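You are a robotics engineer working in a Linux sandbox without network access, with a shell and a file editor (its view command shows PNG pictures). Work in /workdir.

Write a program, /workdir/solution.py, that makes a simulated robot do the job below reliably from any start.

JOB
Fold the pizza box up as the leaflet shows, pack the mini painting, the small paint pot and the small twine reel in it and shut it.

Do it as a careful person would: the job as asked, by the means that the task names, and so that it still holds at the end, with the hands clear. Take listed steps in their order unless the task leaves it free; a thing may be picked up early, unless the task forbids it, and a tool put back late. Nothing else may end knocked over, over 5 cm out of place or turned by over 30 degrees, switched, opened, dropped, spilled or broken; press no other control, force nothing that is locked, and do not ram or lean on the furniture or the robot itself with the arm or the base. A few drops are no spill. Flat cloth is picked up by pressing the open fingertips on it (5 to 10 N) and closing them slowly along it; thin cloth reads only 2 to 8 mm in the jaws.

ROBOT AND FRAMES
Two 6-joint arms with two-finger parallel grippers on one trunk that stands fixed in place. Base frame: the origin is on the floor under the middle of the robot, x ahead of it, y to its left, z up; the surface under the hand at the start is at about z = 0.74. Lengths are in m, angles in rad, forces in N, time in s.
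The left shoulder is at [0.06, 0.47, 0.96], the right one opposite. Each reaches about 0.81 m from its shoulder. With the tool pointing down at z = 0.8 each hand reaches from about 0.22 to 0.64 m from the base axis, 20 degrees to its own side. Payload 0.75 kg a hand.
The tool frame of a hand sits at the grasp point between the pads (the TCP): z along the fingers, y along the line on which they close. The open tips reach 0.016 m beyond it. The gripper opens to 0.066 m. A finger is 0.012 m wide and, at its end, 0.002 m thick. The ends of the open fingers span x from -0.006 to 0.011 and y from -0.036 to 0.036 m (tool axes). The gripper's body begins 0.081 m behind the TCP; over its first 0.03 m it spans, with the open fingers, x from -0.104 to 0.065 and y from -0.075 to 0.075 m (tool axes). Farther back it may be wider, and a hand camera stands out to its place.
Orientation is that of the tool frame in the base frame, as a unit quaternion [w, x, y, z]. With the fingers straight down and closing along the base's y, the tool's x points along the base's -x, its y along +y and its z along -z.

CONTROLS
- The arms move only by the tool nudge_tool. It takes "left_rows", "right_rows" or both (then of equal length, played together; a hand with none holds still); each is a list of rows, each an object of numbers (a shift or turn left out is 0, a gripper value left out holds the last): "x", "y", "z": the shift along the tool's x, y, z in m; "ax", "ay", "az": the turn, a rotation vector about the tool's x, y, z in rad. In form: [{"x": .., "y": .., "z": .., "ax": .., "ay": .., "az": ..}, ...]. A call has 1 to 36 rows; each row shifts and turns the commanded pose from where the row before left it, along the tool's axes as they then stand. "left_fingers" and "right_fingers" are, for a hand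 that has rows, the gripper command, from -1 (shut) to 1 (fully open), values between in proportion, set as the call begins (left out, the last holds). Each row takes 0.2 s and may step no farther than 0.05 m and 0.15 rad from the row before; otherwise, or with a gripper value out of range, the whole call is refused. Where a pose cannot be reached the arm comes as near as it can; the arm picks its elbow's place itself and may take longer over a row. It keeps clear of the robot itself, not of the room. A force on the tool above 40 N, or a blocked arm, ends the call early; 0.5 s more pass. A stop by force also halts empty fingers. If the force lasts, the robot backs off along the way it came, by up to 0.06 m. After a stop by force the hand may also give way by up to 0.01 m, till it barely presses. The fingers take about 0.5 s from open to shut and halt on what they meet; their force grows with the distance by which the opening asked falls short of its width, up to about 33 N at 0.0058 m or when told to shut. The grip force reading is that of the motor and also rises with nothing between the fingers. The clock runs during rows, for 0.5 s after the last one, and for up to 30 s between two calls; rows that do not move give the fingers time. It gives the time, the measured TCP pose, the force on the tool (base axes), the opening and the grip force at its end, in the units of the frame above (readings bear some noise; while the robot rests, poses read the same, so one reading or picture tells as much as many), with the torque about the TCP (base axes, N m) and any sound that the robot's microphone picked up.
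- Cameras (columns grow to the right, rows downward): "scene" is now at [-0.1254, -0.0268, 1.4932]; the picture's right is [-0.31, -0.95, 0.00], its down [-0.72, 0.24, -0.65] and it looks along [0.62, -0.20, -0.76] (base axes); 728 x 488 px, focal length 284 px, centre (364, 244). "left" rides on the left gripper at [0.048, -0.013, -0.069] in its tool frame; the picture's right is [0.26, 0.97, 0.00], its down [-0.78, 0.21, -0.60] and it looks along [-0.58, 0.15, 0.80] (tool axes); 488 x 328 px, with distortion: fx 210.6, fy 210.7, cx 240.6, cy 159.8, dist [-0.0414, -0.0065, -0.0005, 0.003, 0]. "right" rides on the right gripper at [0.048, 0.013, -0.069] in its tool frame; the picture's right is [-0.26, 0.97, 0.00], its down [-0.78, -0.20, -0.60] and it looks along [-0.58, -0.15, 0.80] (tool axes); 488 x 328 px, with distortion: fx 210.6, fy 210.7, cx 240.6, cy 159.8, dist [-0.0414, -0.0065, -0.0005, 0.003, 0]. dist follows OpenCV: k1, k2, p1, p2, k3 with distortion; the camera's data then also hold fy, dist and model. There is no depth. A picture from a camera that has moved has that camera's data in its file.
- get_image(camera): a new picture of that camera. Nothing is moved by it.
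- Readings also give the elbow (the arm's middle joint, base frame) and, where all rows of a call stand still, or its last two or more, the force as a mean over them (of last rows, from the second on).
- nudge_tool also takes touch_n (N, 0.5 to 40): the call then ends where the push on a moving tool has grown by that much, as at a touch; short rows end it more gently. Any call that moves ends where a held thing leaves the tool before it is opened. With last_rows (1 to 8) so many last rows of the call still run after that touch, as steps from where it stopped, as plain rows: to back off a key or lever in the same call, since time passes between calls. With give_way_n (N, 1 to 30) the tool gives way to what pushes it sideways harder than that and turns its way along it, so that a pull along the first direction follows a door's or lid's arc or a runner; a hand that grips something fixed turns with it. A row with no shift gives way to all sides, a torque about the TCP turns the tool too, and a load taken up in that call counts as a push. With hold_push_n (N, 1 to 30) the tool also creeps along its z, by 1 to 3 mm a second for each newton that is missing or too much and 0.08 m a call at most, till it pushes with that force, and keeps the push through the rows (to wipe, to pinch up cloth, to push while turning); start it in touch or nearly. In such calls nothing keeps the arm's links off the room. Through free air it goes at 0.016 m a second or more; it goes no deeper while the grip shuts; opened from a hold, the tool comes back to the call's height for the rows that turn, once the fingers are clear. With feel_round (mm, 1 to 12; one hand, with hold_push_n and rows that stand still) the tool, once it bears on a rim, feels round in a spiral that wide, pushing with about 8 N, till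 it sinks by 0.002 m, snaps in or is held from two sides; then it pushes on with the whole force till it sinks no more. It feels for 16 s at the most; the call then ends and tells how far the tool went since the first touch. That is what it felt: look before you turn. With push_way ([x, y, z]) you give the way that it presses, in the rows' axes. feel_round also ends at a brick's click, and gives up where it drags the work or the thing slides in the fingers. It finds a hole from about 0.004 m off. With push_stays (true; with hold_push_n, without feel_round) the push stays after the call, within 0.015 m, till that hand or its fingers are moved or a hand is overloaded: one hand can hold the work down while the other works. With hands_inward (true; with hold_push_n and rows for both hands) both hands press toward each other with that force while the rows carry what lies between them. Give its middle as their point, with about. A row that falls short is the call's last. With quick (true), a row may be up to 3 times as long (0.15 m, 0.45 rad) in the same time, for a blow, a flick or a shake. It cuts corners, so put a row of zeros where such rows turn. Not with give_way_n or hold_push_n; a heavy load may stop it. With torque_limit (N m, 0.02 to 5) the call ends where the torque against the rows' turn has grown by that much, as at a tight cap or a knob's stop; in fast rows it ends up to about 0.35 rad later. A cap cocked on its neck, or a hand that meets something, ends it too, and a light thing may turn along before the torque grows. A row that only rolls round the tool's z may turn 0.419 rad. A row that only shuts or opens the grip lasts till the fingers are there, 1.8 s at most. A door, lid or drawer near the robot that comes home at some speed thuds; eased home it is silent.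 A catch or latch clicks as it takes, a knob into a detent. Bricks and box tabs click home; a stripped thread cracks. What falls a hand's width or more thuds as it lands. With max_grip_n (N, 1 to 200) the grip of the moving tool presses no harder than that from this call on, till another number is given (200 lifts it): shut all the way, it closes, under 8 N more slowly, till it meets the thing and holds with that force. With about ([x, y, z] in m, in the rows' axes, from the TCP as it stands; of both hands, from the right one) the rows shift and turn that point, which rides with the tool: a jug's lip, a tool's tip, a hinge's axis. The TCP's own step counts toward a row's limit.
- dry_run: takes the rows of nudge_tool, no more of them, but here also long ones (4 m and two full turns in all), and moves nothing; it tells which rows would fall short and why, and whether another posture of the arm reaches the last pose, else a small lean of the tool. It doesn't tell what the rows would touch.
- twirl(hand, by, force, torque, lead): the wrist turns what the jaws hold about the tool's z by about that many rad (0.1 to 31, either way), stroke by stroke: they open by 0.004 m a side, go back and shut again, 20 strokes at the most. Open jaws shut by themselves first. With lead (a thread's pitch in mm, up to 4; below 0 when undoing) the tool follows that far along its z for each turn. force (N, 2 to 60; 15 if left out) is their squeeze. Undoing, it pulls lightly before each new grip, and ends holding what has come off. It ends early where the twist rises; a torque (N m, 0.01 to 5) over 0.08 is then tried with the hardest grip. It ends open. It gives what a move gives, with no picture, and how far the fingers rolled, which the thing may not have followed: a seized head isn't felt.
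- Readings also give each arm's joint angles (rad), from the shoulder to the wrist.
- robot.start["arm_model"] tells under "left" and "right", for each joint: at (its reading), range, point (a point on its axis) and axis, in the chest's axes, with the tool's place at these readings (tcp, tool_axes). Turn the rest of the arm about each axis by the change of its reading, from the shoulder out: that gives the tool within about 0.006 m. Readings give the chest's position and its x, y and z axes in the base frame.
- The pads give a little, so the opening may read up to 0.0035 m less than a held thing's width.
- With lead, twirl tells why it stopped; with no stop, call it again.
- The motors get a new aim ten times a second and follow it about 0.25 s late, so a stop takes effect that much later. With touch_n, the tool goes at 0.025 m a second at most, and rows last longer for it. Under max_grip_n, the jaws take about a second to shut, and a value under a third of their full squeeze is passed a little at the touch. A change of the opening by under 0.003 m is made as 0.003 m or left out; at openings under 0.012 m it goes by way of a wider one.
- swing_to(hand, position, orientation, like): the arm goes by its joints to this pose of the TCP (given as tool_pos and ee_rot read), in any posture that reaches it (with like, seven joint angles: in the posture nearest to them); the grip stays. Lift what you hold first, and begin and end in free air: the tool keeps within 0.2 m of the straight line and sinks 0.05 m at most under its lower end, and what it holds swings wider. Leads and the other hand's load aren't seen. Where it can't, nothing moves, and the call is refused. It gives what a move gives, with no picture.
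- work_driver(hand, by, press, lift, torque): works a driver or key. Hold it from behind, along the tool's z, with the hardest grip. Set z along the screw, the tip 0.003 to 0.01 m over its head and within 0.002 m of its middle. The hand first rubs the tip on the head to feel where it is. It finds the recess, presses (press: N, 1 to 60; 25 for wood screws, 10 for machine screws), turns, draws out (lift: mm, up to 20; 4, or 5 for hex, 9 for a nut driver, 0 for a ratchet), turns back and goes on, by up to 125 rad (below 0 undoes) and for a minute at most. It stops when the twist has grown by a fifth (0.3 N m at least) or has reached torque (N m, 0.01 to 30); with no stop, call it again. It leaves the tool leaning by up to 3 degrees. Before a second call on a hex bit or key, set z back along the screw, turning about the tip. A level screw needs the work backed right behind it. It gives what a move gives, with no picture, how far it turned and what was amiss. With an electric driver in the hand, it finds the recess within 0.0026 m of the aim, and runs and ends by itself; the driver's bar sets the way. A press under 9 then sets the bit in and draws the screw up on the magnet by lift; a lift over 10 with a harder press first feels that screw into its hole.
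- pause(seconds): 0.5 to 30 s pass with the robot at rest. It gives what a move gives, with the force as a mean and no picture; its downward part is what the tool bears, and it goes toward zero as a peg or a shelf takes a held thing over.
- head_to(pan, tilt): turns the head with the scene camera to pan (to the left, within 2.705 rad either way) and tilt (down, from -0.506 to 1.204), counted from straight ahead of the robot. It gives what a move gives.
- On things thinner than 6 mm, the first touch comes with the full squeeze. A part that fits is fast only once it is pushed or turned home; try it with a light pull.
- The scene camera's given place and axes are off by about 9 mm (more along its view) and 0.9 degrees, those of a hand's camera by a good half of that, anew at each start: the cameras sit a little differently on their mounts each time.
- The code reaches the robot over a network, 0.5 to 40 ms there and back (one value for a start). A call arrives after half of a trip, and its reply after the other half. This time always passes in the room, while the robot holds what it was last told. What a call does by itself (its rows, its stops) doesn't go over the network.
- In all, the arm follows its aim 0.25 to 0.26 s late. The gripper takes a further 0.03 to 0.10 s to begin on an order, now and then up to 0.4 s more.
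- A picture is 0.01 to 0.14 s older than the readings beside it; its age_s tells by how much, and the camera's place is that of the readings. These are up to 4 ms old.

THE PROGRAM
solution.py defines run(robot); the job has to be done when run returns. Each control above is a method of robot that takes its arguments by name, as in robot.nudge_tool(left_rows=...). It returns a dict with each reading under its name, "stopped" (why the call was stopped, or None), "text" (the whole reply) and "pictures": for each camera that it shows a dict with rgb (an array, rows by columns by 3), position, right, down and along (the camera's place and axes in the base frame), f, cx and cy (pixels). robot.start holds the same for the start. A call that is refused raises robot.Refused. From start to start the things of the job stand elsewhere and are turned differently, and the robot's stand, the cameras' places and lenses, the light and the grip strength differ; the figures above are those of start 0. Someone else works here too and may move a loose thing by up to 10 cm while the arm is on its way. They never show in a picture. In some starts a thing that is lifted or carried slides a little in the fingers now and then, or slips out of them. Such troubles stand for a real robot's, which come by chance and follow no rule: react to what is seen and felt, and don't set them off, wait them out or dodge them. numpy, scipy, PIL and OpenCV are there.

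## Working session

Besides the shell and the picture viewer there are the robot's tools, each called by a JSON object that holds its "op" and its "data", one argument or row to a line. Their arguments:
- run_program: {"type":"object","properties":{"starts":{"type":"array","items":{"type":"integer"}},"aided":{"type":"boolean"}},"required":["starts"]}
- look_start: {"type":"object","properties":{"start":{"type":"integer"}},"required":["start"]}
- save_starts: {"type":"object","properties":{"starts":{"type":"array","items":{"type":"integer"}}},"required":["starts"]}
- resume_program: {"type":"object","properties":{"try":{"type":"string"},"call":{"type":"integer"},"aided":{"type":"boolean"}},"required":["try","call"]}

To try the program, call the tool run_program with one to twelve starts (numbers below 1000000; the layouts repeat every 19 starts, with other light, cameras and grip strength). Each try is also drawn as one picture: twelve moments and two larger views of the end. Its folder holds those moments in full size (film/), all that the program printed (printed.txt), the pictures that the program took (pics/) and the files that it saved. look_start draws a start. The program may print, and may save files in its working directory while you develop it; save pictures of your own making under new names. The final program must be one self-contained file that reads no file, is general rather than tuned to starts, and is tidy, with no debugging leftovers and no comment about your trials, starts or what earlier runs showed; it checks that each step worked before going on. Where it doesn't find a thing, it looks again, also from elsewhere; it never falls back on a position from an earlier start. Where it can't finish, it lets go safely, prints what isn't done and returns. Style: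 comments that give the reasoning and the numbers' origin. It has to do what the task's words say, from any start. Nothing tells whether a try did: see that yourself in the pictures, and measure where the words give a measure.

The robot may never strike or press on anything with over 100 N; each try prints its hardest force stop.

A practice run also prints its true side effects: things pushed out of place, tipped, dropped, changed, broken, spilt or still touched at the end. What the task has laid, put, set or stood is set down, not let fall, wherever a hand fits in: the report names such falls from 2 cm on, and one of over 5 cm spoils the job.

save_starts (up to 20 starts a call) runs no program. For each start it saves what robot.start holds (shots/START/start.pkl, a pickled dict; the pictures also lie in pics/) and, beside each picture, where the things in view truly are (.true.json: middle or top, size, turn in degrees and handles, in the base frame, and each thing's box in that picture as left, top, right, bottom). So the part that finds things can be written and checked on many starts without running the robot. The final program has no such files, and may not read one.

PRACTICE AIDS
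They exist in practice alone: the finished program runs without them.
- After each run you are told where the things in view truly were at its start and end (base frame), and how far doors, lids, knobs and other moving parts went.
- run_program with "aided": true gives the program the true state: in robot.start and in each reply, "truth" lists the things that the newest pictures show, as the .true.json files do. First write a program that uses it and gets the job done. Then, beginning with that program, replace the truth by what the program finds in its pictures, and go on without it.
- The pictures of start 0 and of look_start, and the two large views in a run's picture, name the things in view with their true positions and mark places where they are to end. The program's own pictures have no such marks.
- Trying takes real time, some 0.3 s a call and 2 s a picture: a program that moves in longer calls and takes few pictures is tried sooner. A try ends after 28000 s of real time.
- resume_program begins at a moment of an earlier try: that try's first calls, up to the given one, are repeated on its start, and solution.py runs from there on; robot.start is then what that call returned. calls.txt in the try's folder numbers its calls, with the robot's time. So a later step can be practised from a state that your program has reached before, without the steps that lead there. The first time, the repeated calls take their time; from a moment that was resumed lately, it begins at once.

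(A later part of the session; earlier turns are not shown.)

```bash
cd /workdir; cat src/f_fold.py
```

```text
# ---------------------------------------------------------------- folding

# The creases spring back: bent to an angle they come to rest at about 0.55 of it, less 5 degrees.
# So each has to be bent nearly double to stay upright.

FLAT = 4        # degrees below which a panel's edge is as good as on the table


class Pinch:
    """Folds a panel up with one hand: one fingertip pins the card inside the crease, the other takes the edge.

    The hand tilts about the inner fingertip. Lengths are in mm, angles in degrees."""

    # Where to take each panel: a point of its crease, the way to its edge, and its width.
    PANELS = {"far side": ((91.6, 0, 3), U, 48), "near side": ((-91.6, 0, 3), -U, 48),
              "far wing": ((87, -250, 3), U, 40), "near wing": ((-87, -250, 3), -U, 40),
              "flap": ((0, -327.4, 3), -V, 40.2)}

    def __init__(self, bench, name, side):
        self.bench, self.arm, self.name, self.side = bench, bench.right, name, side
        self.crease, self.out, self.length = self.PANELS[name]
        self.anchor = self.inside(18)
        self.tilt, self.eased = 0.0, 0.0

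    def inside(self, by):
        return self.crease - self.out * (by + 2)        # the fingertip is 2 mm thick

    def pose(self, tilt, width, force=(0, 0, 0), anchor=None):
        R = tool_axes(self.out * sind(tilt) - UP * cosd(tilt), -self.side * (self.out * cosd(tilt) + UP * sind(tilt)))
        return Pose(self.anchor if anchor is None else anchor, R, finger(self.side, (width + 4) * MM), force, width * MM)

    def extremes(self):
        near, far = self.inside(13), self.inside(self.length + 2)
        return [self.pose(0, 66, anchor=near), self.pose(-4, 66, anchor=near), self.pose(25, 50, anchor=near),
                self.pose(50, 50, anchor=near), self.pose(50, 15, anchor=near), self.pose(36, 20, anchor=far)]

    @property
    def width(self):
        return self.arm.width / MM

    def land(self, inside, tilt, width, force):
        self.anchor, self.tilt, self.eased = self.inside(inside), tilt, 0.0
        pose = self.pose(tilt, width)
        self.bench.follow(self.arm, [pose.at_height(70), pose.at_height(9)], pose.width, max_grip_n=200)
        self.bench.push(self.arm, [pose.but(force=-UP * f) for f in np.linspace(3, 0.7 * force, 3)], most=26)
        self.settle()

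    def settle(self):
        """Takes the spot that the inner fingertip has come to as its own."""
        self.anchor = self.bench.landed(self.arm, self.pose(self.tilt, self.width), 4).at

    def step(self, tilt, width, opening, grip, down, inward=0.0, rate=5.0, rows=1):
        """Tilts on, `rate` degrees a row, while the inner fingertip stays pressed on its spot.

        width is what the jaws are expected to come to, opening what they are told."""
        # A call ends at a force reading of 40 N, so press less while it is over 31.
        excess = self.arm.force - 31
        self.eased = max(0.0, self.eased + (excess if excess > 0 else excess / 2))
        force = -UP * max(8, down - self.eased) - self.out * inward
        rows = max(rows, int(abs(tilt - self.tilt) / rate) + 1)
        widths = np.linspace(self.width if abs(width - self.width) <= 5 else width, width, rows + 1)[1:]
        poses = [self.pose(t, w, force) for t, w in zip(np.linspace(self.tilt, tilt, rows + 1)[1:], widths)]
        self.tilt = tilt
        self.bench.push(self.arm, poses, None if opening is None else opening * MM, 31, max_grip_n=grip)

    def catch(self, angle, inside, down):
        """Lands astride the panel and closes lightly on its edge."""
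        reach = self.length * cosd(angle)
        inside = min(inside, 63 - reach)
        width, tilt = inside + reach, -1.0
        self.land(inside, -3.6 if angle < FLAT else tilt, min(66, width + 4.5), down)
        if angle < FLAT:
            # Both fingertips bear now, one on the card and one on the table: ease the outer one
            # off the table, or it would stick there.
            inner, outer = (self.bench.where(self.arm, finger(s * self.side, self.arm.width)) for s in (1, -1))
            tilt = np.degrees((outer[2] - inner[2]) / self.width) + 0.45
            self.step(tilt, self.width, None, 200, down, rows=2)
        self.step(tilt, width, width - 8, 9, down, 2, rows=3)
        self.settle()

    def loosen(self, angle, inside, grip):
        """From flat the edge comes along only by friction on the pad's very tip: squeeze, and tilt slowly."""
        self.catch(angle, inside, 26)
        self.step(self.tilt, self.width - 1, self.width - 8, grip, 26, 5, rows=2)
        self.step(24, self.width - 1, None, grip, 26, 4, rate=1.0)

    def lift(self, angle):
        """With the edge some way up the pad a light squeeze will do; more would push the card through."""
        self.catch(angle, 18, 24)
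        inside = np.clip(self.width - self.length * cosd(angle), 0, 20)
        for tilt in (16, 32, 48):
            drop = min(inside * sind(tilt) + self.length * sind(angle), self.length)
            width = inside * cosd(tilt) + np.sqrt(self.length ** 2 - drop ** 2) - 2
            self.step(tilt, width, width - 8, 9, 24, 3, rate=2.5)

    def close_on(self, angle, most_tilt, upto):
        """With the panel's edge well up the outer pad, closing the jaws bends it on."""
        inside = min(self.length + 2, 60 - self.length * cosd(angle))
        self.land(inside, 0, 66, 17)
        last = None
        angles = np.arange(angle + 8, upto + 0.1)
        for a in angles:
            tilt = np.clip(a - (78 if angle < 60 else 88), 0, most_tilt)
            # The opening at which the pad touches the edge, or its tip the panel's face.
            width = ((self.length * cosd(a) + inside) * cosd(tilt) + (self.length * sind(a) - 1.5) * sind(tilt)
                     + 1.5 * sind(a - tilt))
            if a - tilt > 85:
                width = max(width, (inside * sind(a) + 1.5 * (1 + cosd(a))) / sind(a - tilt))
            if last is None or tilt - last[0] >= 16 or last[1] - width >= 8 or a == angles[-1]:
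                last = (tilt, width)
                self.step(tilt, max(width, self.width - 9), max(0, width - 1), 12, 17, 2)

    def fold(self, angle, upto):
        self.close_on(angle, 50, upto)

    def flatten(self, angle, tilt):
        """With the inner finger beyond the panel's reach, the outer one lays it down; the less tilt, the flatter."""
        self.close_on(angle, 36, 150)
        for t in np.linspace(36, tilt, int((36 - tilt) / 11) + 2):
            self.step(t, 20, 20, 200, 24, 3)

    def leave(self):
        """Lets the panel spring back slowly, so that it does not fling the box, and lifts the hand."""
        tilt, width = self.tilt, self.width
        n = int((66 - width) / 8) + 1
        for k in range(n + 1):
            now = width + (66 - width) * k / n
            with contextlib.suppress(Stopped):
                self.step(tilt * (1 - k / n), now, now if k else None, 12, 12)
        self.bench.withdraw(self.arm, OPEN)


def toward(angle):
    """The direction in the box's (v, z) plane at an angle from v."""
    return np.array([0, cosd(angle), sind(angle)])


def on_roll(front, rolled, out):
    """The point `out` mm from the roll on the inner wall's outside, the roll's two creases sharing `rolled`."""
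    return (np.array([0, 96.4, 1.5]) + 48.2 * toward(front) + 6 * toward(front + rolled / 2)
            + out * toward(front + rolled) + 1.5 * toward(front + rolled - 90))


def on_lid(back, lid, out, off=0.0):
    """The point `out` mm from the lid's crease and `off` mm from the card's middle toward its outside."""
    return (np.array([0, -96.5, 1.5]) + 48 * toward(180 - back) + out * toward(180 - back - lid)
            + off * toward(270 - back - lid))


def pitched(axis):
    """A tool that closes in the box's (v, z) plane, its body lying toward(axis) from its tips."""
    return tool_axes(-toward(axis), toward(axis - 90))


DOUBLE_WALL = 0.013     # the jaws read 8 mm on the rolled front wall


class Folder(Bench):
    """The leaflet's steps. Each is tried, looked at, and tried again where it fell short."""

    def fold_up(self, name, least, upto=141):
        """Steps 2 and 6: a side wall, wing or flap, till it rests at `least` degrees or more."""
        pinches = [Pinch(self, name, side) for side in (1, -1)]
        flattest = 24 if name.endswith("side") else 32
        holds = itertools.cycle(((18, 14), (18, 16), (11, 14), (18, 12), (18, 18)))
        for _ in range(24):
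            if self.box[name] >= least:
                return
            pinch = pinches[self.prepare([[(self.right, p.extremes())] for p in pinches], -0.015 * pinches[0].out)]
            angle = self.box[name]
            with contextlib.suppress(Stopped):
                if angle < FLAT:
                    pinch.loosen(angle, *next(holds))
                elif angle < 21:
                    pinch.lift(angle)
                elif angle < 62:
                    pinch.fold(angle, upto)
                else:
                    pinch.flatten(angle, flattest)
            pinch.leave()
            ears = [name.split()[0] + end + " ear" for end in (" front", " back") if name.endswith("side")]
            # A side wall that is laid right down presses its ears against the bottom and bends them outward.
            self.look(self.right, [{name: a, **dict.fromkeys(ears, b)} for a in range(0, 118, 3)
                                   for b in ((0, -10, -20) if a > 65 and ears else (0,))])
            if angle >= 62:
                flattest = max(5, flattest - 10)
            elif angle >= 21:
                upto = min(141, upto + 8)
        raise Stuck("the %s does not stay up" % name)

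    def fold_ear(self, side, end):
        """Step 3: one finger sweeps the ear round, then the jaws squeeze it against the side wall.

        The left hand pins the front of the blank, or the box would just turn."""
        name, arm = "%s %s ear" % (side, end), self.right
        s, e = 1 if side == "far" else -1, 1 if end == "front" else -1
        lean = 20 * (e > 0)     # the front ears are at the end of the arm's reach

        def pose(inward, beyond, z, width, out=0, yaw=0.0, force=0):
            """The outer fingertip, counted from the ear's crease; it pushes square to the ear."""
            at = (s * (91.7 - inward), e * (92.9 + beyond + (46 - z) * 0.7 * np.tan(np.radians(lean))), z)
            closing = rot_z(np.radians(s * e * yaw * (lean + 4))) @ U * e
            return Pose(at, leaning(s * out, -e * lean, closing), finger(s * e, width * MM),
                        force * unit([-s * beyond, -e * inward, 0]), width * MM)

        # Pushed near its top, the ear tips the side wall over and digs its lower corner into the card.
        # So the finger leans outward and turns with the ear, to touch it with its tip alone.
        behind = [pose(-50, 10, 14, 66), pose(-36, 30, 13, 66, 4, 0.5), pose(-14, 45, 12, 66, 10, 1)]
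        sweep = [pose(-14, 45, 12, 40, 10, 1, 1), pose(10, 48, 12, 40, 10, 1, 4), pose(26, 38, 14, 40, 10, 0.7, 5),
                 pose(30, 22, 18, 40, 5, 0.2, 6), pose(24, 4, 20, 40, force=6)]
        # Nearly shut, the jaws come out past the ear's face, so that the inner finger gets behind it.
        round_it = [([pose(16, 4, 20, 26)], 0.017),
                    ([pose(14, 4, 20, 12), pose(12, 20, 20, 12), pose(0, 21, 20, 12)], 0.017),
                    ([pose(-32, 21, 20, 56)], 0.022), ([pose(-32, 0, 20, 56), pose(-28, -30, 20, 56)], 0.01)]
        pins = [Pose((0, 185, 3), leaning(-10, lean, (-0.35, 1, 0)), width=0.0) for lean in (28, 38)]
        extremes = [behind[0], behind[2], sweep[2], round_it[2][0][0], round_it[3][0][1]]
        for _ in range(5):
            pin = pins[self.prepare([[(self.left, [pin]), (arm, extremes)] for pin in pins])]
            with contextlib.suppress(Stopped):
                self.hold_down(self.left, pin, 21)
                self.follow(arm, behind, OPEN, 0.01)
                self.push(arm, blended(sweep, 0.007) + sweep[-1:], 0.04)
                for poses, step in round_it:
                    self.follow(arm, poses, poses[0].width, step)
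                self.grip(arm, 0.014 * (end == "front"), max_grip_n=10)
                self.grip(arm, 0.056, max_grip_n=200)
                self.follow(arm, [pose(-30, 22, 20, 56)])
            self.withdraw(arm, 0.056)
            self.withdraw(self.left)
            self.look(arm, [{name: a} for a in range(-45, 130, 4)])
            if self.box[name] > 72:
                return
        raise Stuck("the %s does not stay in" % name)

    def look_at_front(self):
        self.look(self.left, [{"front": front, "top": rolled * 0.55, "inner": rolled * 0.45}
                              for front in range(0, 96, 6) for rolled in (0, 10, 20, 32, 46, 62, 80, 100, 125, 175)
                              if rolled <= 2 * front + 10])

    def pin_floor(self):
        return Pose((0, -65, 3), leaning(0, -30, U), width=0.0)

    def raise_front(self):
        """Step 4, while the right hand pins the bottom: the left pries the edge up, then lifts from under it."""
        arm, tip = self.left, finger(1, OPEN)
        steep, flat = leaning(-10, 15, V), leaning(-10, 30, V)
        pry = [Pose((0, v, 0.6), steep, tip, (0, along, down)) for v, along, down in
               ((206, 0, -6), (202, 0, -9), (198.3, -3, -9), (198.3, -7, -9), (198.3, -11, -8), (198.3, -11, -4),
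                (198.3, -11, 0))]
        pry_up = [Pose(on_roll(a, 0.7 * a, 47.7) + 0.8 * UP, steep, tip, 2.5 * toward(a + 90) - 11 * toward(1.3 * a))
                  for a in (2, 6, 11, 17, 23)]
        under = [Pose((0, v, z), flat, tip) for v, z in ((212, 2), (203, 1), (192, 1.5))]
        lift = [Pose(on_roll(a, rolled, 40), flat, tip)
                for a, rolled in ((10, 15), (30, 22), (50, 24), (70, 24), (86, 24))]
        for _ in range(8):
            if self.box["front"] > 28:
                return
            self.prepare([[(self.right, [self.pin_floor()]), (arm, [pry[0], under[0], lift[-1]])]])
            gap = on_roll(self.box["front"], self.box["top"] + self.box["inner"], 47)[2]
            with contextlib.suppress(Stopped):
                self.hold_down(self.right, self.pin_floor(), 20)
                if gap < 7:
                    self.follow(arm, [pry[0].but((0, 208, 4))], OPEN)
                    self.push(arm, pry)
                    self.push(arm, pry_up)
                    self.follow(arm, [pry[0].but((0, v, z)) for v, z in ((196, 35), (204, 25), (212, 10))], step=0.015)
                else:
                    self.follow(arm, [under[0].hover(), under[0].at_height(10)], OPEN)
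                self.follow(arm, under, step=0.007)
                self.follow(arm, lift, step=0.008)
                self.follow(arm, lift[3:1:-1] + [under[0].but((0, v, z)) for v, z in ((170, 70), (185, 80), (185, 110))])
            self.withdraw(arm)
            self.withdraw(self.right)
            self.look_at_front()
        raise Stuck("the front wall does not come up")

    def roll_front(self):
        """Step 5: one finger leads the inner wall over and down, and the jaws close it on the front wall."""
        arm = self.left

        def leading(front, rolled, out, lean, width, off=0):
            return Pose(on_roll(front, rolled, out) + off * toward(front + rolled - 90), leaning(-5, lean, V),
                        finger(-1, width * MM), width=width * MM)

        def closing(v, z, lean, width, down):
            return Pose((0, v, z), leaning(-5, lean, V), finger(1, max(width, 9) * MM), (0, 0, -down), width * MM)

        # The roll presses the ears down and so draws the side walls upright, but only while the front
        # wall does not bear on them: the outer finger lets that lean back by 5 degrees at first.
        # The inner finger stays on the inner wall's face till that is 60 degrees down, or its edge would
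        # jam on the pad; then it takes the edge itself, for the tabs drag on the bottom.
        over = [closing(*step) for step in ((104, 43, 19, 50, 3), (104, 38, 16, 45, 5), (103.5, 36, 10, 41, 7),
                                            (103, 33, 5, 36, 8), (101.5, 27, 0, 32, 8), (100, 19, 0, 28, 8),
                                            (99.5, 12, 0, 28, 7))]
        for _ in range(7):
            front, rolled = self.box["front"], min(self.box["top"] + self.box["inner"], 115)
            if rolled < 45:
                start = leading(front, rolled + 5, 42, 40, 56, off=15)
                up = [leading(max(a, front), max(b, rolled), 42, lean, 56) for a, b, lean in
                      ((55, 22, 40), (72, 28, 35), (86, 35, 30), (86, 60, 22))]
            else:       # once it has been bent, the inner wall no longer drags the front wall up
                start = leading(front, rolled, 36, np.clip(195 - front - rolled, 15, 48), 60, off=15)
                up = [leading(a, rolled, 36, np.clip(195 - a - rolled, 15, 48), 48) for a in np.linspace(front, 83, 4)]
            self.prepare([[(self.right, [self.pin_floor()]),
                           (arm, [start.at_height(start.at[2] + 30), start, over[0], over[4], closing(99, 5, 0, 9, 0)])]])
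            with contextlib.suppress(Stopped):
                self.hold_down(self.right, self.pin_floor(), 20)
                self.follow(arm, [start], start.width)
                self.follow(arm, up, up[0].width, 0.008)
                for each in over[0 if rolled < 70 else 2:]:
                    self.push(arm, [each] * 2, each.width, max_grip_n=200)
                for gap in (27, 23, 23):
                    for each in (closing(99, 4.5, 0, gap, 8), closing(99, 5, 0, 19, 0), closing(99, 6, 0, 0, -1)):
                        self.push(arm, [each] * (2 if each.width else 4), each.width)
                    if not DOUBLE_WALL < arm.width < 0.024:
                        break
                if arm.width < DOUBLE_WALL:
                    self.click_home()
            self.let_go_of_front()
            if self.heard.count("click") >= 2:
                self.box = self.box.bent({"front": 90, "top": 81, "inner": 98, "far side": 89, "near side": 89,
                                          "far front ear": 90, "near front ear": 90})
                return
            self.look_at_front()
        raise Stuck("the inner wall does not click home")

    def click_home(self):
        """The tabs go into their slots when the pads, squeezing the double wall, are pushed down along it."""
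        arm = self.left
        for u, grip in ((0, 20), (0, 17), (0, 24), (25, 24), (-25, 24), (0, 30)):
            astride = Pose((u, 93.5, 24), leaning(-5, 0, V), width=0.016)
            self.follow(arm, [astride, astride], astride.width, 0.006)
            self.grip(arm, 0.0, max_grip_n=grip)
            self.grip(arm, 0.0)
            for force, rows in ((16, 3), (30, 3), (8, 2)):
                self.push(arm, [astride.but(astride.at - 12 * UP, -UP * force)] * rows, most=36)
            if self.heard.count("click") >= 2:
                return

    def let_go_of_front(self):
        if self.left.width < DOUBLE_WALL:
            self.withdraw(self.left, 0.03)
        else:       # the inner wall will spring back: make room for it
            with contextlib.suppress(Stopped):
                self.follow(self.left, [Pose((0, 76, max(20, self.where(self.left)[2])), leaning(-5, 0, V))], OPEN)
            self.withdraw(self.left, OPEN)
        self.withdraw(self.right)

    def look_at_lid(self, arm):
        self.look(arm, [{"back": back, "lid": lid} for back in range(0, 93, 6) for lid in range(0, 93, 6)
                        if lid <= back + 6])

    def raise_back(self):
        """Step 7, while the left hand pins the bottom: the right lifts the lid by its flap, then forks it over."""
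        arm = self.right
        pin = Pose((0, 10, 3), leaning(0, 35, V), width=0.0)

        def by_flap(back, out=20):
            flap = 180 - back - self.box["flap"]
            return Pose(on_lid(back, 0, 183 + min(4, 0.15 * back)) + out * toward(flap),
                        pitched(flap + min(12, 0.3 * back)), width=0.04)

        def fork(back, lid, out, off, axis):
            return Pose(on_lid(back, lid, out, off), pitched(axis), finger(-1, OPEN))

        over = [fork(*step) for step in ((35, 3, 165, 2, 145), (55, 7, 162, 2, 135), (70, 10, 160, 2, 120),
                                         (85, 15, 160, 2, 100), (90, 33, 160, 2, 82))]
        back_again = [fork(*step) for step in ((85, 15, 160, 2, 100), (60, 12, 160, 2, 122), (38, 10, 165, 5, 138),
                                               (38, 10, 225, 5, 138))]
        for _ in range(6):
            back, lid = self.box["back"], self.box["lid"]
            if back + lid > 35:
                return
            if back + lid < 9:
                self.prepare([[(self.left, [pin]), (arm, [by_flap(0, 70), by_flap(0), by_flap(58)])]])
                with contextlib.suppress(Stopped):
                    self.hold_down(self.left, pin, 15)
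                    self.follow(arm, [by_flap(0, 70), by_flap(0)], 0.04)
                    self.grip(arm, 0.0, max_grip_n=20)
                    self.follow(arm, [by_flap(a) for a in np.r_[np.linspace(5, 58, 11), np.linspace(53, 18, 7)]], step=0.02)
                    self.grip(arm, 0.04, max_grip_n=200)
                    self.follow(arm, [by_flap(18, 75)], step=0.02)
            else:
                under = [fork(back, lid, *step) for step in
                         ((215, -90, 110), (225, -20, 125), (205, 15, 135), (168, 12, 140))]
                self.prepare([[(self.left, [pin]), (arm, under[:2] + over[::2])]])
                with contextlib.suppress(Stopped):
                    self.hold_down(self.left, pin, 15)
                    self.follow(arm, under, OPEN, 0.02)
                    self.follow(arm, over + back_again)
            self.withdraw(arm, max(0.04, arm.width))
            self.withdraw(self.left)
            self.look_at_lid(None)
        raise Stuck("the back wall does not stay up")

    def shut_lid(self):
        """Step 8. The right hand lays the lid down with one finger while its other backs the back wall.

        The left first stops the box from sliding, then wipes the flap in behind the front wall.
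        The lid has no catch: it holds because the flap springs against the inner wall."""
        right, left = self.right, self.left

        def lean(back, lid, out, off, axis, force=0):
            return Pose(on_lid(back, lid, out, off), pitched(axis), finger(1, 0.06), force * toward(90 - back - lid), 0.06)

        def wipe(v, z, tilt):
            return Pose((0, v, z), leaning(-3, tilt, -U), np.array([0.008, 0, 0.017]), width=0.04)

        def press(force, *steps):
            poses = [lean(90, lid, 52, 2, axis, force) for lid, axis in steps]
            self.push(right, poses + poses[-1:])

        stop = Pose((0, 115, 40), leaning(-5, 55, V), width=0.0)
        for _ in range(3):
            back, lid = self.box["back"], self.box["lid"]
            behind = [lean(back, lid, *step) for step in ((235, 70, 150), (215, 45, 150), (130, 30, 155), (105, 15, 160))]
            over = [lean(*step) for step in ((55, 14, 90, 2, 162), (70, 20, 75, 2, 160), (85, 25, 62, 2, 150),
                                             (90, 35, 55, 2, 142), (90, 48, 52, 2, 136)) if step[0] + step[1] > back + lid]
            self.prepare([[(left, [stop, stop.but((0, 100, 32)), wipe(110, 56, 0), wipe(86, 56, 10)]),
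                           (right, behind[::3] + over[::2] + [lean(90, 90, 52, 2, 107)])]])
            with contextlib.suppress(Stopped):
                self.follow(left, [stop.but((0, 112, 32)), stop.but((0, 100, 32))], 0.0, 0.008)
                self.follow(right, behind, 0.06, 0.02)
                self.follow(right, over)
                press(4, (55, 132), (61, 128), (67, 124))
                self.follow(left, [stop.but((0, 150, 50)), stop.but((0, 170, 90))], step=0.02)
                self.box = self.box.bent({"back": 90, "lid": 65})
                self.travel(left, left.reach(*wipe(150, 90, 10).tool(self.box.place)), 0.04)
                self.follow(left, [wipe(135, 60, 3)], step=0.02)
                self.follow(left, [wipe(110, 56, 0), wipe(100, 56, 2), wipe(92, 56, 6), wipe(86, 56, 10)], step=0.006)
                press(5, (72, 120), (78, 116))
                self.follow(left, [wipe(87, 56, 15)], step=0.006)
                press(7, (84, 112))
                self.follow(left, [wipe(110, 60, 15), wipe(150, 100, 15)], step=0.02)
                press(11, (90, 107))
            self.withdraw(left)
            self.withdraw(right)
            self.box = self.box.bent({"flap": 88})
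            for arm in (left, right):
                self.park(arm)
            self.look_at_lid(None)
            if self.box["back"] > 82 and self.box["lid"] > 84:
                return
        raise Stuck("the lid does not stay shut")
```

```bash
cd /workdir; cat src/c_box.py src/d_room.py
```

```text
# ---------------------------------------------------------------- the box

def _panels():
    """The blank's panels in mm, measured on hand-camera pictures of the flat blank.

    The box's frame lies on the table under the middle of the bottom: v (its y) points to the
    front wall, u (its x) to the side that is far from the robot. Each entry: parent, two points
    of the crease (walking from the first to the second, the panel lies to the left), outline."""
    def whole(half):
        return half + [(-u, v) for u, v in reversed(half)]

    panels = {
        "bottom": (None, None, whole([(91.6, 96.5), (91.6, -96.5)])),
        "front": ("bottom", ((-90, 96.5), (90, 96.5)), whole([(92.7, 144.7), (92.7, 96.5)])),
        "top": ("front", ((-90, 144.7), (90, 144.7)), whole([(88.7, 151.0), (88.9, 144.7)])),
        "inner": ("top", ((-90, 151.0), (90, 151.0)),
                  whole([(34.5, 198.3), (34.5, 201.2), (67.5, 201.2), (67.5, 198.3), (86.2, 198.3),
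                         (88.7, 151.0)])),
        "back": ("bottom", ((90, -96.5), (-90, -96.5)), whole([(92.0, -96.5), (92.0, -144.4)])),
        "lid": ("back", ((90, -144.4), (-90, -144.4)), whole([(87.0, -144.4), (87.0, -327.4)])),
        "flap": ("lid", ((90, -327.4), (-90, -327.4)), whole([(82.5, -327.4), (70.6, -367.6)])),
    }
    far = {
        "side": ("bottom", ((91.6, 90), (91.6, -90)),
                 [(91.6, 93.2), (139.6, 93.2), (139.6, -93.2), (91.6, -93.2)]),
        "front ear": ("side", ((90, 93.2), (140, 93.2)),
                      [(94.8, 93.2), (94.8, 153.7), (128, 153.7), (137.8, 134.5), (137.8, 93.2)]),
        "back ear": ("side", ((140, -93.2), (90, -93.2)),
                     [(137.7, -93.2), (137.7, -128.6), (127.8, -148.2), (94.8, -148.2), (94.8, -93.2)]),
        "wing": ("lid", ((87, -150), (87, -320)),
                 [(87, -150.4), (98.4, -154.5), (111, -166.5), (120, -180), (127, -194.4), (127, -305.3),
                  (87, -321.4)]),
    }
    for name, (parent, crease, outline) in far.items():
        for end, s in (("far ", 1), ("near ", -1)):
            panels[end + name] = (end + parent if parent in far else parent,
                                  [(s * u, v) for u, v in crease][::s],
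                                  [(s * u, v) for u, v in outline][::s])
    return panels


def _flat(points, z=0.0):
    """Points of the flat blank (mm) in m, z counted from the middle of the card."""
    return np.column_stack([np.array(points, float) * MM, np.full(len(points), z)])


PANELS = _panels()
NAMES = list(PANELS)
OUTLINES = [_flat(outline) for _, _, outline in PANELS.values()]
HINGES = [(NAMES.index(parent), _flat(crease)) for parent, crease, _ in list(PANELS.values())[1:]]

# Which panel lies where on the flat blank (0 for none, else its number and 1), in 0.3 mm cells.
MAP_CELL, MAP_HALF = 0.0003, 1240
PANEL_MAP = np.max([drawn([outline], MAP_CELL, MAP_HALF) * np.uint8(k + 1)
                    for k, outline in enumerate(OUTLINES)], axis=0)


def panel_at(u, v):
    i, j = (np.clip(x / MAP_CELL + MAP_HALF + 0.5, 0, 2 * MAP_HALF).astype(int) for x in (u, v))
    return PANEL_MAP[i, j].astype(int) - 1


def _samples(lines):
    """Points 5 mm apart on lines (panel, start, end): the points, 1 mm steps along, their panels."""
    found = [(a + unit(b - a) * s, unit(b - a) * MM, k) for k, a, b in lines
             for s in np.arange(0.003, np.linalg.norm(b - a) - 0.002, 0.005)]
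    return tuple(np.array(column) for column in zip(*found))


EDGES = _samples((k, a + UP * z, b + UP * z) for k, outline in enumerate(OUTLINES)
                 for a, b in zip(outline, np.roll(outline, -1, 0)) for z in (CARD / 2, -CARD / 2))
# The front's crease is broken by the slots, and the roll's two creases blur into one.
CREASES = _samples((k, a + (b - a) * 0.08 + UP * CARD / 2, b + (a - b) * 0.08 + UP * CARD / 2)
                   for k, (_, (a, b)) in enumerate(HINGES, 1) if NAMES[k] not in ("front", "top", "inner"))


class Box:
    """The blank at a place (x, y, turn) with its creases at given angles (degrees, 0 for flat)."""

    def __init__(self, place, angles=None):
        self.place = np.array(place, float)
        self.angles = np.zeros(len(NAMES)) if angles is None else angles
        self.R, self.origin = rot_z(place[2]), np.array([place[0], place[1], TABLE])
        turns, shifts = [self.R], [self.origin + UP * CARD / 2]
        for angle, (parent, (a, b)) in zip(self.angles[1:], HINGES):
            turns.append(turns[parent] @ rot(unit(b - a) * np.radians(angle)) if angle else turns[parent])
            shifts.append(shifts[parent] + (turns[parent] - turns[-1]) @ a)
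        self.turns, self.shifts = np.array(turns), np.array(shifts)

    def __getitem__(self, name):
        return self.angles[NAMES.index(name)]

    def bent(self, angles):
        new = self.angles.copy()
        new[[NAMES.index(name) for name in angles]] = list(angles.values())
        return Box(self.place, new)

    def points(self, flat, panels):
        """Points of the flat blank, on the given panels, in the base frame."""
        return (self.turns[panels] @ flat[:, :, None])[:, :, 0] + self.shifts[panels]

    def cloud(self):
        """Points all over the card, about 2 cm apart."""
        u, v = np.mgrid[-0.14:0.141:0.02, -0.36:0.21:0.02].reshape(2, -1)
        on = panel_at(u, v) >= 0
        return self.points(np.vstack([EDGES[0][::4], np.column_stack([u, v, 0 * u])[on]]),
                           np.r_[EDGES[2][::4], panel_at(u, v)[on]])

    def cast(self, eye, rays):
        """The panel that each ray meets first (-1 for none), and after how many ray lengths."""
        start = ((eye - self.shifts)[:, None] @ self.turns).astype(np.float32)
        way = (rays @ self.turns).astype(np.float32) + np.float32(1e-9)
        nearest = np.full(way.shape[:2], np.inf, np.float32)
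        for z in (-CARD / 2, 0.0, CARD / 2):
            s = (z - start[..., 2]) / way[..., 2]
            met = panel_at(start[..., 0] + s * way[..., 0], start[..., 1] + s * way[..., 1])
            hit = (met == np.arange(len(NAMES))[:, None]) & (s > 0)
            nearest = np.where(hit, np.minimum(nearest, s), nearest)
        return np.where(np.isfinite(nearest).any(0), nearest.argmin(0), -1), nearest.min(0)


def carried_by(names):
    """Which panels move when the named creases do."""
    moving = np.isin(NAMES, list(names))
    for k, (parent, _) in enumerate(HINGES, 1):
        moving[k] |= moving[parent]
    return moving


# ---------------------------------------------------------------- seeing the box

ALL_PANELS = np.ones(len(NAMES), bool)
CARD_TINT = 0.08            # halfway between the table's and the card's


def find_box(shot, camera, states, turns, reach):
    """Rough place of the box within `reach` m, by matching its outline on a top view; also the fit.

    states are boxes at the place expected, folded in each way that it may be."""
    cell, half, box = 0.004, 115, states[0]
    steps = np.arange(-reach - 0.4, reach + 0.4, cell)
    xs, ys = box.place[0] + steps, box.place[1] + steps
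    view = level_view(shot.rgb, camera, xs, ys, TABLE + CARD)
    light, tint = view.mean(-1), tint_of(view)
    card = (light > 0.2) & (tint > CARD_TINT) & (tint < 0.33) & (view[..., 1] < 0.94 * view[..., 0])
    votes = card.astype(float) - ((light > 0.5) & (tint < 0.05))        # dark or unseen cells abstain
    corners = np.vstack(OUTLINES), np.repeat(np.arange(len(NAMES)), [len(each) for each in OUTLINES])
    shapes = {}
    for turn in box.place[2] + np.radians(turns):
        bands = []
        for state in states:
            points = Box([*box.place[:2], turn], state.angles).points(*corners)
            shadow = camera.on_level(camera.project(points), TABLE + CARD) - box.origin
            shape = drawn([shadow[corners[1] == k] for k in range(len(NAMES))], cell, half)
            bands.append(ringed(shape, 3) - cv2.erode(shape, disc(3)))
        shapes[turn] = np.where(np.ptp(bands, axis=0) == 0, bands[0], 0)    # only what all states share
    place, fit = best_match(votes, xs, ys, shapes)
    return Box(place, box.angles), fit


def edge_frames(camera, points, ahead):
    """Pixels of edge points, with each edge's direction and normal in the picture."""
    at = camera.project(points)
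    tangent = unit(camera.project(ahead) - at)
    return at, tangent, np.column_stack([tangent[:, 1], -tangent[:, 0]])


class Matches:
    """The box's edges as found in a shot, within `reach` px of where the camera should see them."""

    def __init__(self, shot, camera, box, reach, panels=ALL_PANELS):
        parts = [self.borders(shot, camera, box, reach, panels)]
        if shot.name != "scene" and reach <= 8:         # creases are faint: trust them only when close
            parts.append(self.creases(shot, camera, box, reach, panels))
        flat, owners, pixels, normals, heights, stakes = (np.concatenate(part) for part in zip(*parts))
        found = heights > 0.06
        self.flat, self.owners = flat[found], owners[found]
        self.pixels, self.normals = pixels[found], normals[found]
        self.stakes, self.missed = stakes[found], stakes[~found].sum()  # what it counts if an edge is not there

    @staticmethod
    def in_view(shot, camera, box, samples, panels):
        flat, step, owners = (column[panels[samples[2]]] for column in samples)
        points = box.points(flat, owners)
        seen = shot.shows(camera.project(points)) & (camera.depth(points) > 0.03)
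        return flat[seen], owners[seen], points[seen], box.points(flat + step, owners)[seen]

    def borders(self, shot, camera, box, reach, panels):
        flat, owners, points, ahead = self.in_view(shot, camera, box, EDGES, panels)
        # An edge is a border where a ray 0.5 mm to one side meets its panel, and rays 0.5 mm and
        # 3 px to the other side go on for at least 6 mm.
        rays = points - camera.t
        far = np.linalg.norm(rays, axis=1)
        aside = unit(np.cross(ahead - points, rays))
        (met_a, far_a), (met_b, far_b) = (box.cast(camera.t, rays + aside * s) for s in (0.0005, -0.0005))
        past = 1 + 0.006 / far
        out_a = (met_b == owners) & (far_a > past) & (met_a != owners)
        use = np.flatnonzero(out_a | (met_a == owners) & (far_b > past) & (met_b != owners))
        outside = (aside * np.where(out_a, 3, -3)[:, None] * (far / camera.lens[0])[:, None])[use]
        behind, beyond = box.cast(camera.t, rays[use] + outside)
        wide = beyond > past[use]
        use, outside, on_card = use[wide], outside[wide], behind[wide] >= 0
        at, tangent, normal = edge_frames(camera, points[use], ahead[use])
        normal *= np.sign(((camera.project(points[use] + outside) - at) * normal).sum(1))[:, None]

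        steps = np.arange(-reach - 3, reach + 3.1, 0.5)
        light, tint = (profiles(image, at, tangent, normal, steps) for image in (shot.light, shot.tint))
        inner, outer = light[:, 4:-8], light[:, 8:-4]
        card_in, card_out = tint[:, :-12] > CARD_TINT, tint[:, 12:] > CARD_TINT
        # In the card's shadow the table is no lighter than the card, but still not brown.
        step = np.maximum(outer - inner, 0) + tint[:, 4:-8] - tint[:, 8:-4]
        on_table = step * (card_in & ~card_out & (light[:, 12:] > 0.35))
        shaded = 0.7 * np.abs(outer - inner) / (outer + inner + 0.2) * (card_in & card_out)
        shift, height = peaks(np.where(on_card[:, None], shaded, on_table), steps[6:-6])
        # Card before card often shows no edge, and the robot (dark and grey) may hide any.
        middle = len(steps) // 2
        hidden = ((light < 0.45) & (tint < CARD_TINT))[:, [middle - 6, middle + 6]].any(1)
        return flat[use], owners[use], at + normal * shift[:, None], normal, height, np.where(on_card, 0.2, 1) * ~hidden

    def creases(self, shot, camera, box, reach, panels):
        flat, owners, points, ahead = self.in_view(shot, camera, box, CREASES, panels & (abs(box.angles) < 8))
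        rays = points - camera.t
        use = (box.cast(camera.t, rays)[1] > 0.97) & ((rays * box.turns[owners][:, :, 2]).sum(1) < 0)
        at, tangent, normal = edge_frames(camera, points[use], ahead[use])
        steps = np.arange(-reach - 4, reach + 4.1, 0.5)
        light, tint = (profiles(image, at, tangent, normal, steps) for image in (shot.light, shot.tint))
        valley = np.minimum(light[:, :-16], light[:, 16:]) - light[:, 8:-8]
        shift, height = peaks(3 * valley * (np.minimum(tint[:, :-16], tint[:, 16:]) > CARD_TINT), steps[8:-8])
        return flat[use], owners[use], at + normal * shift[:, None], normal, height, np.zeros(len(at))

    def misfit(self, camera, box):
        return ((camera.project(box.points(self.flat, self.owners)) - self.pixels) * self.normals).sum(1)

    def tally(self, camera, box, within=1.0):
        """How many edge points are where they should be, and how many are not."""
        good = np.abs(self.misfit(camera, box)) < within
        return np.array([good.sum(), self.missed + self.stakes[~good].sum()])


def fit_camera_to_box(shot, camera, box, reaches):
    """The camera's pose as the box shows it, and the number of edge points that agree."""
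    for reach in reaches:
        found = Matches(shot, camera, box, reach)
        spread = np.r_[[0.02] * 3, [0.1] * 3] / max(1, reach / 4)
        camera = camera.moved(robust_fit(lambda x: (found.misfit(camera.moved(x), box), x / spread),
                                         np.zeros(6), max(0.4, reach / 6), 6))
    return camera, found.tally(camera, box)[0]


def match_fingers(shot, camera, reach):
    """Finds the hand's own fingers (dark on light); camera is given in the tool frame."""
    points, directions, sides = finger_outline(shot.width)
    at, tangent, normal = edge_frames(camera, points, points + directions * MM)
    normal = -normal * sides[:, None]
    steps = np.arange(-reach - 2, reach + 2.1, 0.5)
    light = profiles(shot.light, at, tangent, normal, steps)
    shift, height = peaks((light[:, 6:-2] - light[:, 2:-6]) * (light[:, :-8] < 0.45), steps[4:-4])
    found = height > 0.12
    return points[found], (at + normal * shift[:, None])[found], normal[found]


def fingers_in(shots, camera, reach):
    """The function that tells how far the fingers in the shots lie from where a camera sees them."""
    points, pixels, normals = map(np.concatenate, zip(*[match_fingers(s, camera, reach) for s in shots]))
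    return lambda camera: ((camera.project(points) - pixels) * normals).sum(1)


# Expected errors (given: about 9 mm and 0.9 degrees for the scene camera, half of that for a
# hand's, 2 to 6 degrees for the hand), per pixel of misfit. After the survey a joint's error
# still changes by some thousandths of a radian from posture to posture.
SCENE_SPREAD = np.r_[[0.009] * 3, [0.016] * 3]
MOUNT_SPREAD = SCENE_SPREAD * 0.6
JOINT_SPREAD = np.array([0.03, 0.015, 0.015, 0.06, 0.06, 0.06])
JOINT_PLAY = np.array([0.003, 0.002, 0.002, 0.003, 0.003, 0.003])
SHARED = 0.3        # the points in a hand's picture share their errors, so they count as far fewer


def fit_mount(arm, shots):
    """Where the hand's camera sits, as the fingers in its pictures show it."""
    fits = []
    for dx, dy in ((0, 0), (5, 0), (-5, 0), (0, 5), (0, -5)):
        x = np.array([dx, dy, 0, 0, 0, 0]) * MM
        for reach in (20, 10, 5, 2):
            misfit = fingers_in(shots, arm.given_camera.moved(x), reach)
            x = robust_fit(lambda x: (misfit(arm.given_camera.moved(x)), x / MOUNT_SPREAD),
                           x, max(0.4, reach / 6), 6)
        fits.append(((np.abs(misfit(arm.given_camera.moved(x))) < 0.7).sum(), x))
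    return max(fits, key=lambda fit: fit[0])[1]


def calibrate(arms, above, camera, box, views):
    """Fits the flat blank's place, the scene camera and both arms' errors to all pictures at once.

    views holds (a hand's shot, its camera as the blank shows it). Sets the arms' errors and
    returns the scene camera's error, the box and the median misfit in px."""
    found = [(shot, Matches(shot, seen, box, 2)) for shot, seen in views]
    from_above = Matches(above, camera, box, 2)
    fingers = [fingers_in([s for s, _ in views if s.name == arm.name], arm.given_camera.moved(arm.mount), 2)
               for arm in arms.values()]

    def residuals(x):
        box, scene = Box(x[:3]), x[3:9]
        r, prior = [from_above.misfit(above.given.moved(scene), box)], [scene / SCENE_SPREAD]
        for arm, misfit, own in zip(arms.values(), fingers, x[9:].reshape(-1, 12)):
            arm.usual_offsets, arm.mount = own[:6], own[6:]
            r.append(2 * misfit(arm.given_camera.moved(arm.mount)))
            r += [SHARED * matches.misfit(arm.camera(shot.joints + own[:6]), box)
                  for shot, matches in found if shot.name == arm.name]
            prior += [own[:6] / JOINT_SPREAD, arm.mount / MOUNT_SPREAD]
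        return np.concatenate(r), np.concatenate(prior)

    x = np.concatenate([box.place, camera.t - above.given.t, rotvec(camera.R @ above.given.R.T)]
                       + [np.r_[arm.usual_offsets, arm.mount] for arm in arms.values()])
    for scale in (5, 0.6):
        x = robust_fit(residuals, x, scale, 5)
    return x[3:9], Box(x[:3]), np.median(np.abs(residuals(x)[0]))


def track(box, above, camera, guesses, arm=None, near=None):
    """The box as the scene camera's shot `above` and a hand's shot `near` show it.

    guesses lists the states {crease: angle} that the creases just worked on may be in. Returns
    the box, the arm's errors in this posture and the share of the edges that were found."""
    worked = {name for guess in guesses for name in guess}
    moving = carried_by(worked)
    states = [box] + [box.bent(guess) for guess in guesses[::max(1, len(guesses) // 5)]]
    box, _ = find_box(above, camera, states, np.arange(-24, 25, 2), 0.12)

    def matches(box, play, reach, panels):
        # A pixel of the scene camera covers about three of a hand's.
        return [Matches(shot, seen, box, reach * k, panels) for k, (shot, seen) in zip((1, 2), views(play))]

    def views(play):
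        return [(above, camera)] + ([(near, arm.camera(near.joints + arm.usual_offsets + play))] if arm else [])

    def tally(found, box, play, within):
        return sum(each.tally(seen, box, within) for each, (_, seen) in zip(found, views(play)))

    def refine(box, play, reaches, panels):
        # Folded creases give by some degrees when their neighbours are worked on; flat ones don't.
        loose = np.flatnonzero(panels & (moving | (box.angles != 0)))
        spread = np.r_[0.05, 0.05, 0.2, [0.2 if NAMES[k] in worked else 0.05 for k in loose], JOINT_PLAY]
        before = np.r_[box.place, np.radians(box.angles[loose]), np.zeros(6)]
        x = np.r_[before[:-6], play]

        def state(x):
            angles = box.angles.copy()
            angles[loose] = np.degrees(x[3:-6])
            return Box(x[:3], angles), x[-6:]

        def residuals(x):
            now, play = state(x)
            r = [weight * each.misfit(seen, now) for weight, each, (_, seen) in zip((1, 2 * SHARED), found, views(play))]
            return np.concatenate(r), (x - before) / spread

        for reach in reaches:
            found = matches(*state(x), reach, panels)
            x = robust_fit(residuals, x, max(0.4, reach / 4), 3)
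        now, play = state(x)
        return now, play, tally(found, now, play, 1.0)

    box, play, _ = refine(box, np.zeros(6), (4, 2), ~moving)
    # Seen from one side, two angles of a panel can give nearly the same outline: try up to three.
    ranked = sorted((box.bent(guess) for guess in guesses),
                    key=lambda bent: tally(matches(bent, play, 1.5, moving), bent, play, 3.0) @ [-1, 1])
    starts = []
    for bent in ranked or [box]:
        if len(starts) < 3 and all(np.abs(bent.angles - other.angles).max() > 15 for other in starts):
            starts.append(bent)
    box, play, (good, bad) = max((refine(start, play, (3, 2, 1.5), ALL_PANELS) for start in starts),
                                 key=lambda fit: fit[2] @ [1, -1])
    return box, play, good / (good + bad + 1)


# ---------------------------------------------------------------- the things round the box

PLATE_FRONT, PLATE_TOP = 0.18, 0.845    # the robot keeps its hands this clear of its own base plate
TRAY = np.array([0.135, 0.055])         # half length and width
TRAY_TOP = TABLE + 0.025                # with the things on it
# The leaflet is an A3 sheet that leans back by about 30 degrees. On a top view at FIGURES_AT its two
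# large pictures of the shut box measure 63 square cm each; they lie this far behind its foot and
# to the left of its middle.
LEAFLET_HALF, LEAFLET_LEAN, LEAFLET_TOP = 0.21, 30, TABLE + 0.265
FIGURES_AT, FIGURE_AREA, FIGURES = TABLE + 0.04, 0.0063, np.array([[0.0351, 0.101], [0.0295, -0.102]])


def rectangle(half):
    return np.array([[1, 1], [1, -1], [-1, -1], [-1, 1]]) * half


def circle(radius):
    a = np.linspace(0, 2 * np.pi, 32, endpoint=False)
    return radius * np.column_stack([np.cos(a), np.sin(a)])


def turned_shapes(polygons, turns, cell, ring):
    """Templates for best_match: the polygons at each of the turns (degrees), with a ring round them."""
    half = int(max(np.linalg.norm(p, axis=1).max() for p in polygons) / cell) + ring + 2
    return {turn: ringed(drawn([p @ rot_z(turn)[:2, :2].T for p in polygons], cell, half), ring)
            for turn in np.radians(turns)}


def local(points, place):
    """Horizontal coordinates of points in the frame of a thing at place (x, y, turn)."""
    return (points[..., :2] - place[:2]) @ rot_z(place[2])[:2, :2]


class Room:
    """What the hands and the box have to keep clear of, from a scene picture without the arms."""

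    CELL = 0.003
    XS, YS = np.arange(0.1, 0.95, CELL), np.arange(-0.9, 0.7, CELL)

    def __init__(self, shot, camera, box):
        view = level_view(shot.rgb, camera, self.XS, self.YS, TABLE + 0.008)
        light, tint = view.mean(-1), tint_of(view)
        # The tray is bluish grey; whatever else is not bare table may be a thing on it.
        bare = (np.abs(tint) < 0.04) & (light > 0.78)
        votes = ((tint < -0.035) & (light > 0.52) & (light < 0.85)) - 1.0 * bare
        tray, fit = best_match(votes, self.XS, self.YS,
                               turned_shapes([rectangle(TRAY)], range(-90, 90, 2), self.CELL, 4))
        self.tray = tray if fit > 0.45 else None
        self.leaflet = self.find_leaflet(level_view(shot.rgb, camera, self.XS, self.YS, FIGURES_AT))

        # The table, or what is seen of it, ends at the first row or column with no bare spot.
        ends = (bare[:, np.abs(self.YS - box.place[1]) < 0.5].mean(1) < 0.08) & (self.XS < box.place[0])
        self.near_edge = self.XS[np.flatnonzero(ends).max(initial=0)]
        ends = ((light > 0.75)[np.abs(self.XS - 0.4) < 0.12].mean(0) < 0.3) & (self.YS < box.place[1] - 0.3)
        self.right_edge = self.YS[np.flatnonzero(ends).max(initial=0)]

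    def find_leaflet(self, view):
        """The middle of the leaflet's foot and its turn."""
        _, _, sizes, middles = cv2.connectedComponentsWithStats((tint_of(view) > 0.12).astype(np.uint8))
        spots = middles[:, ::-1] * self.CELL + [self.XS[0], self.YS[0]]
        spots = spots[np.abs(sizes[:, 4] * self.CELL ** 2 / FIGURE_AREA - 1) < 0.3]
        apart = FIGURES[0] - FIGURES[1]
        for left, right in itertools.permutations(spots, 2):
            turn = wrap(np.arctan2(*(left - right)[::-1]) - np.arctan2(*apart[::-1]))
            if abs(np.linalg.norm(left - right) - np.linalg.norm(apart)) < 0.012 and abs(turn) < 0.8:
                return np.r_[left - rot_z(turn)[:2, :2] @ FIGURES[0], turn]
        return None

    def on_table(self, points):
        return np.minimum(points[..., 0] - self.near_edge, points[..., 1] - self.right_edge)

    @staticmethod
    def from_plate(points):
        z = points[..., 2]      # the flat card passes under it
        return np.where(z > TABLE + 0.012, np.maximum(points[..., 0] - PLATE_FRONT, z - PLATE_TOP), 1.0)

    def room_at(self, points):
        """How far points are from the base plate, the tray and the leaflet (below 0 inside)."""
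        z = points[..., 2]
        tray = np.maximum((np.abs(local(points, self.tray)) - TRAY).max(-1), z - TRAY_TOP)
        behind, aside = np.moveaxis(local(points, self.leaflet), -1, 0)
        leaflet = np.maximum((z - TABLE) * sind(LEAFLET_LEAN) - behind * cosd(LEAFLET_LEAN),
                             np.maximum(np.abs(aside) - LEAFLET_HALF, z - LEAFLET_TOP))
        return np.minimum(self.from_plate(points), np.minimum(tray, leaflet))
```

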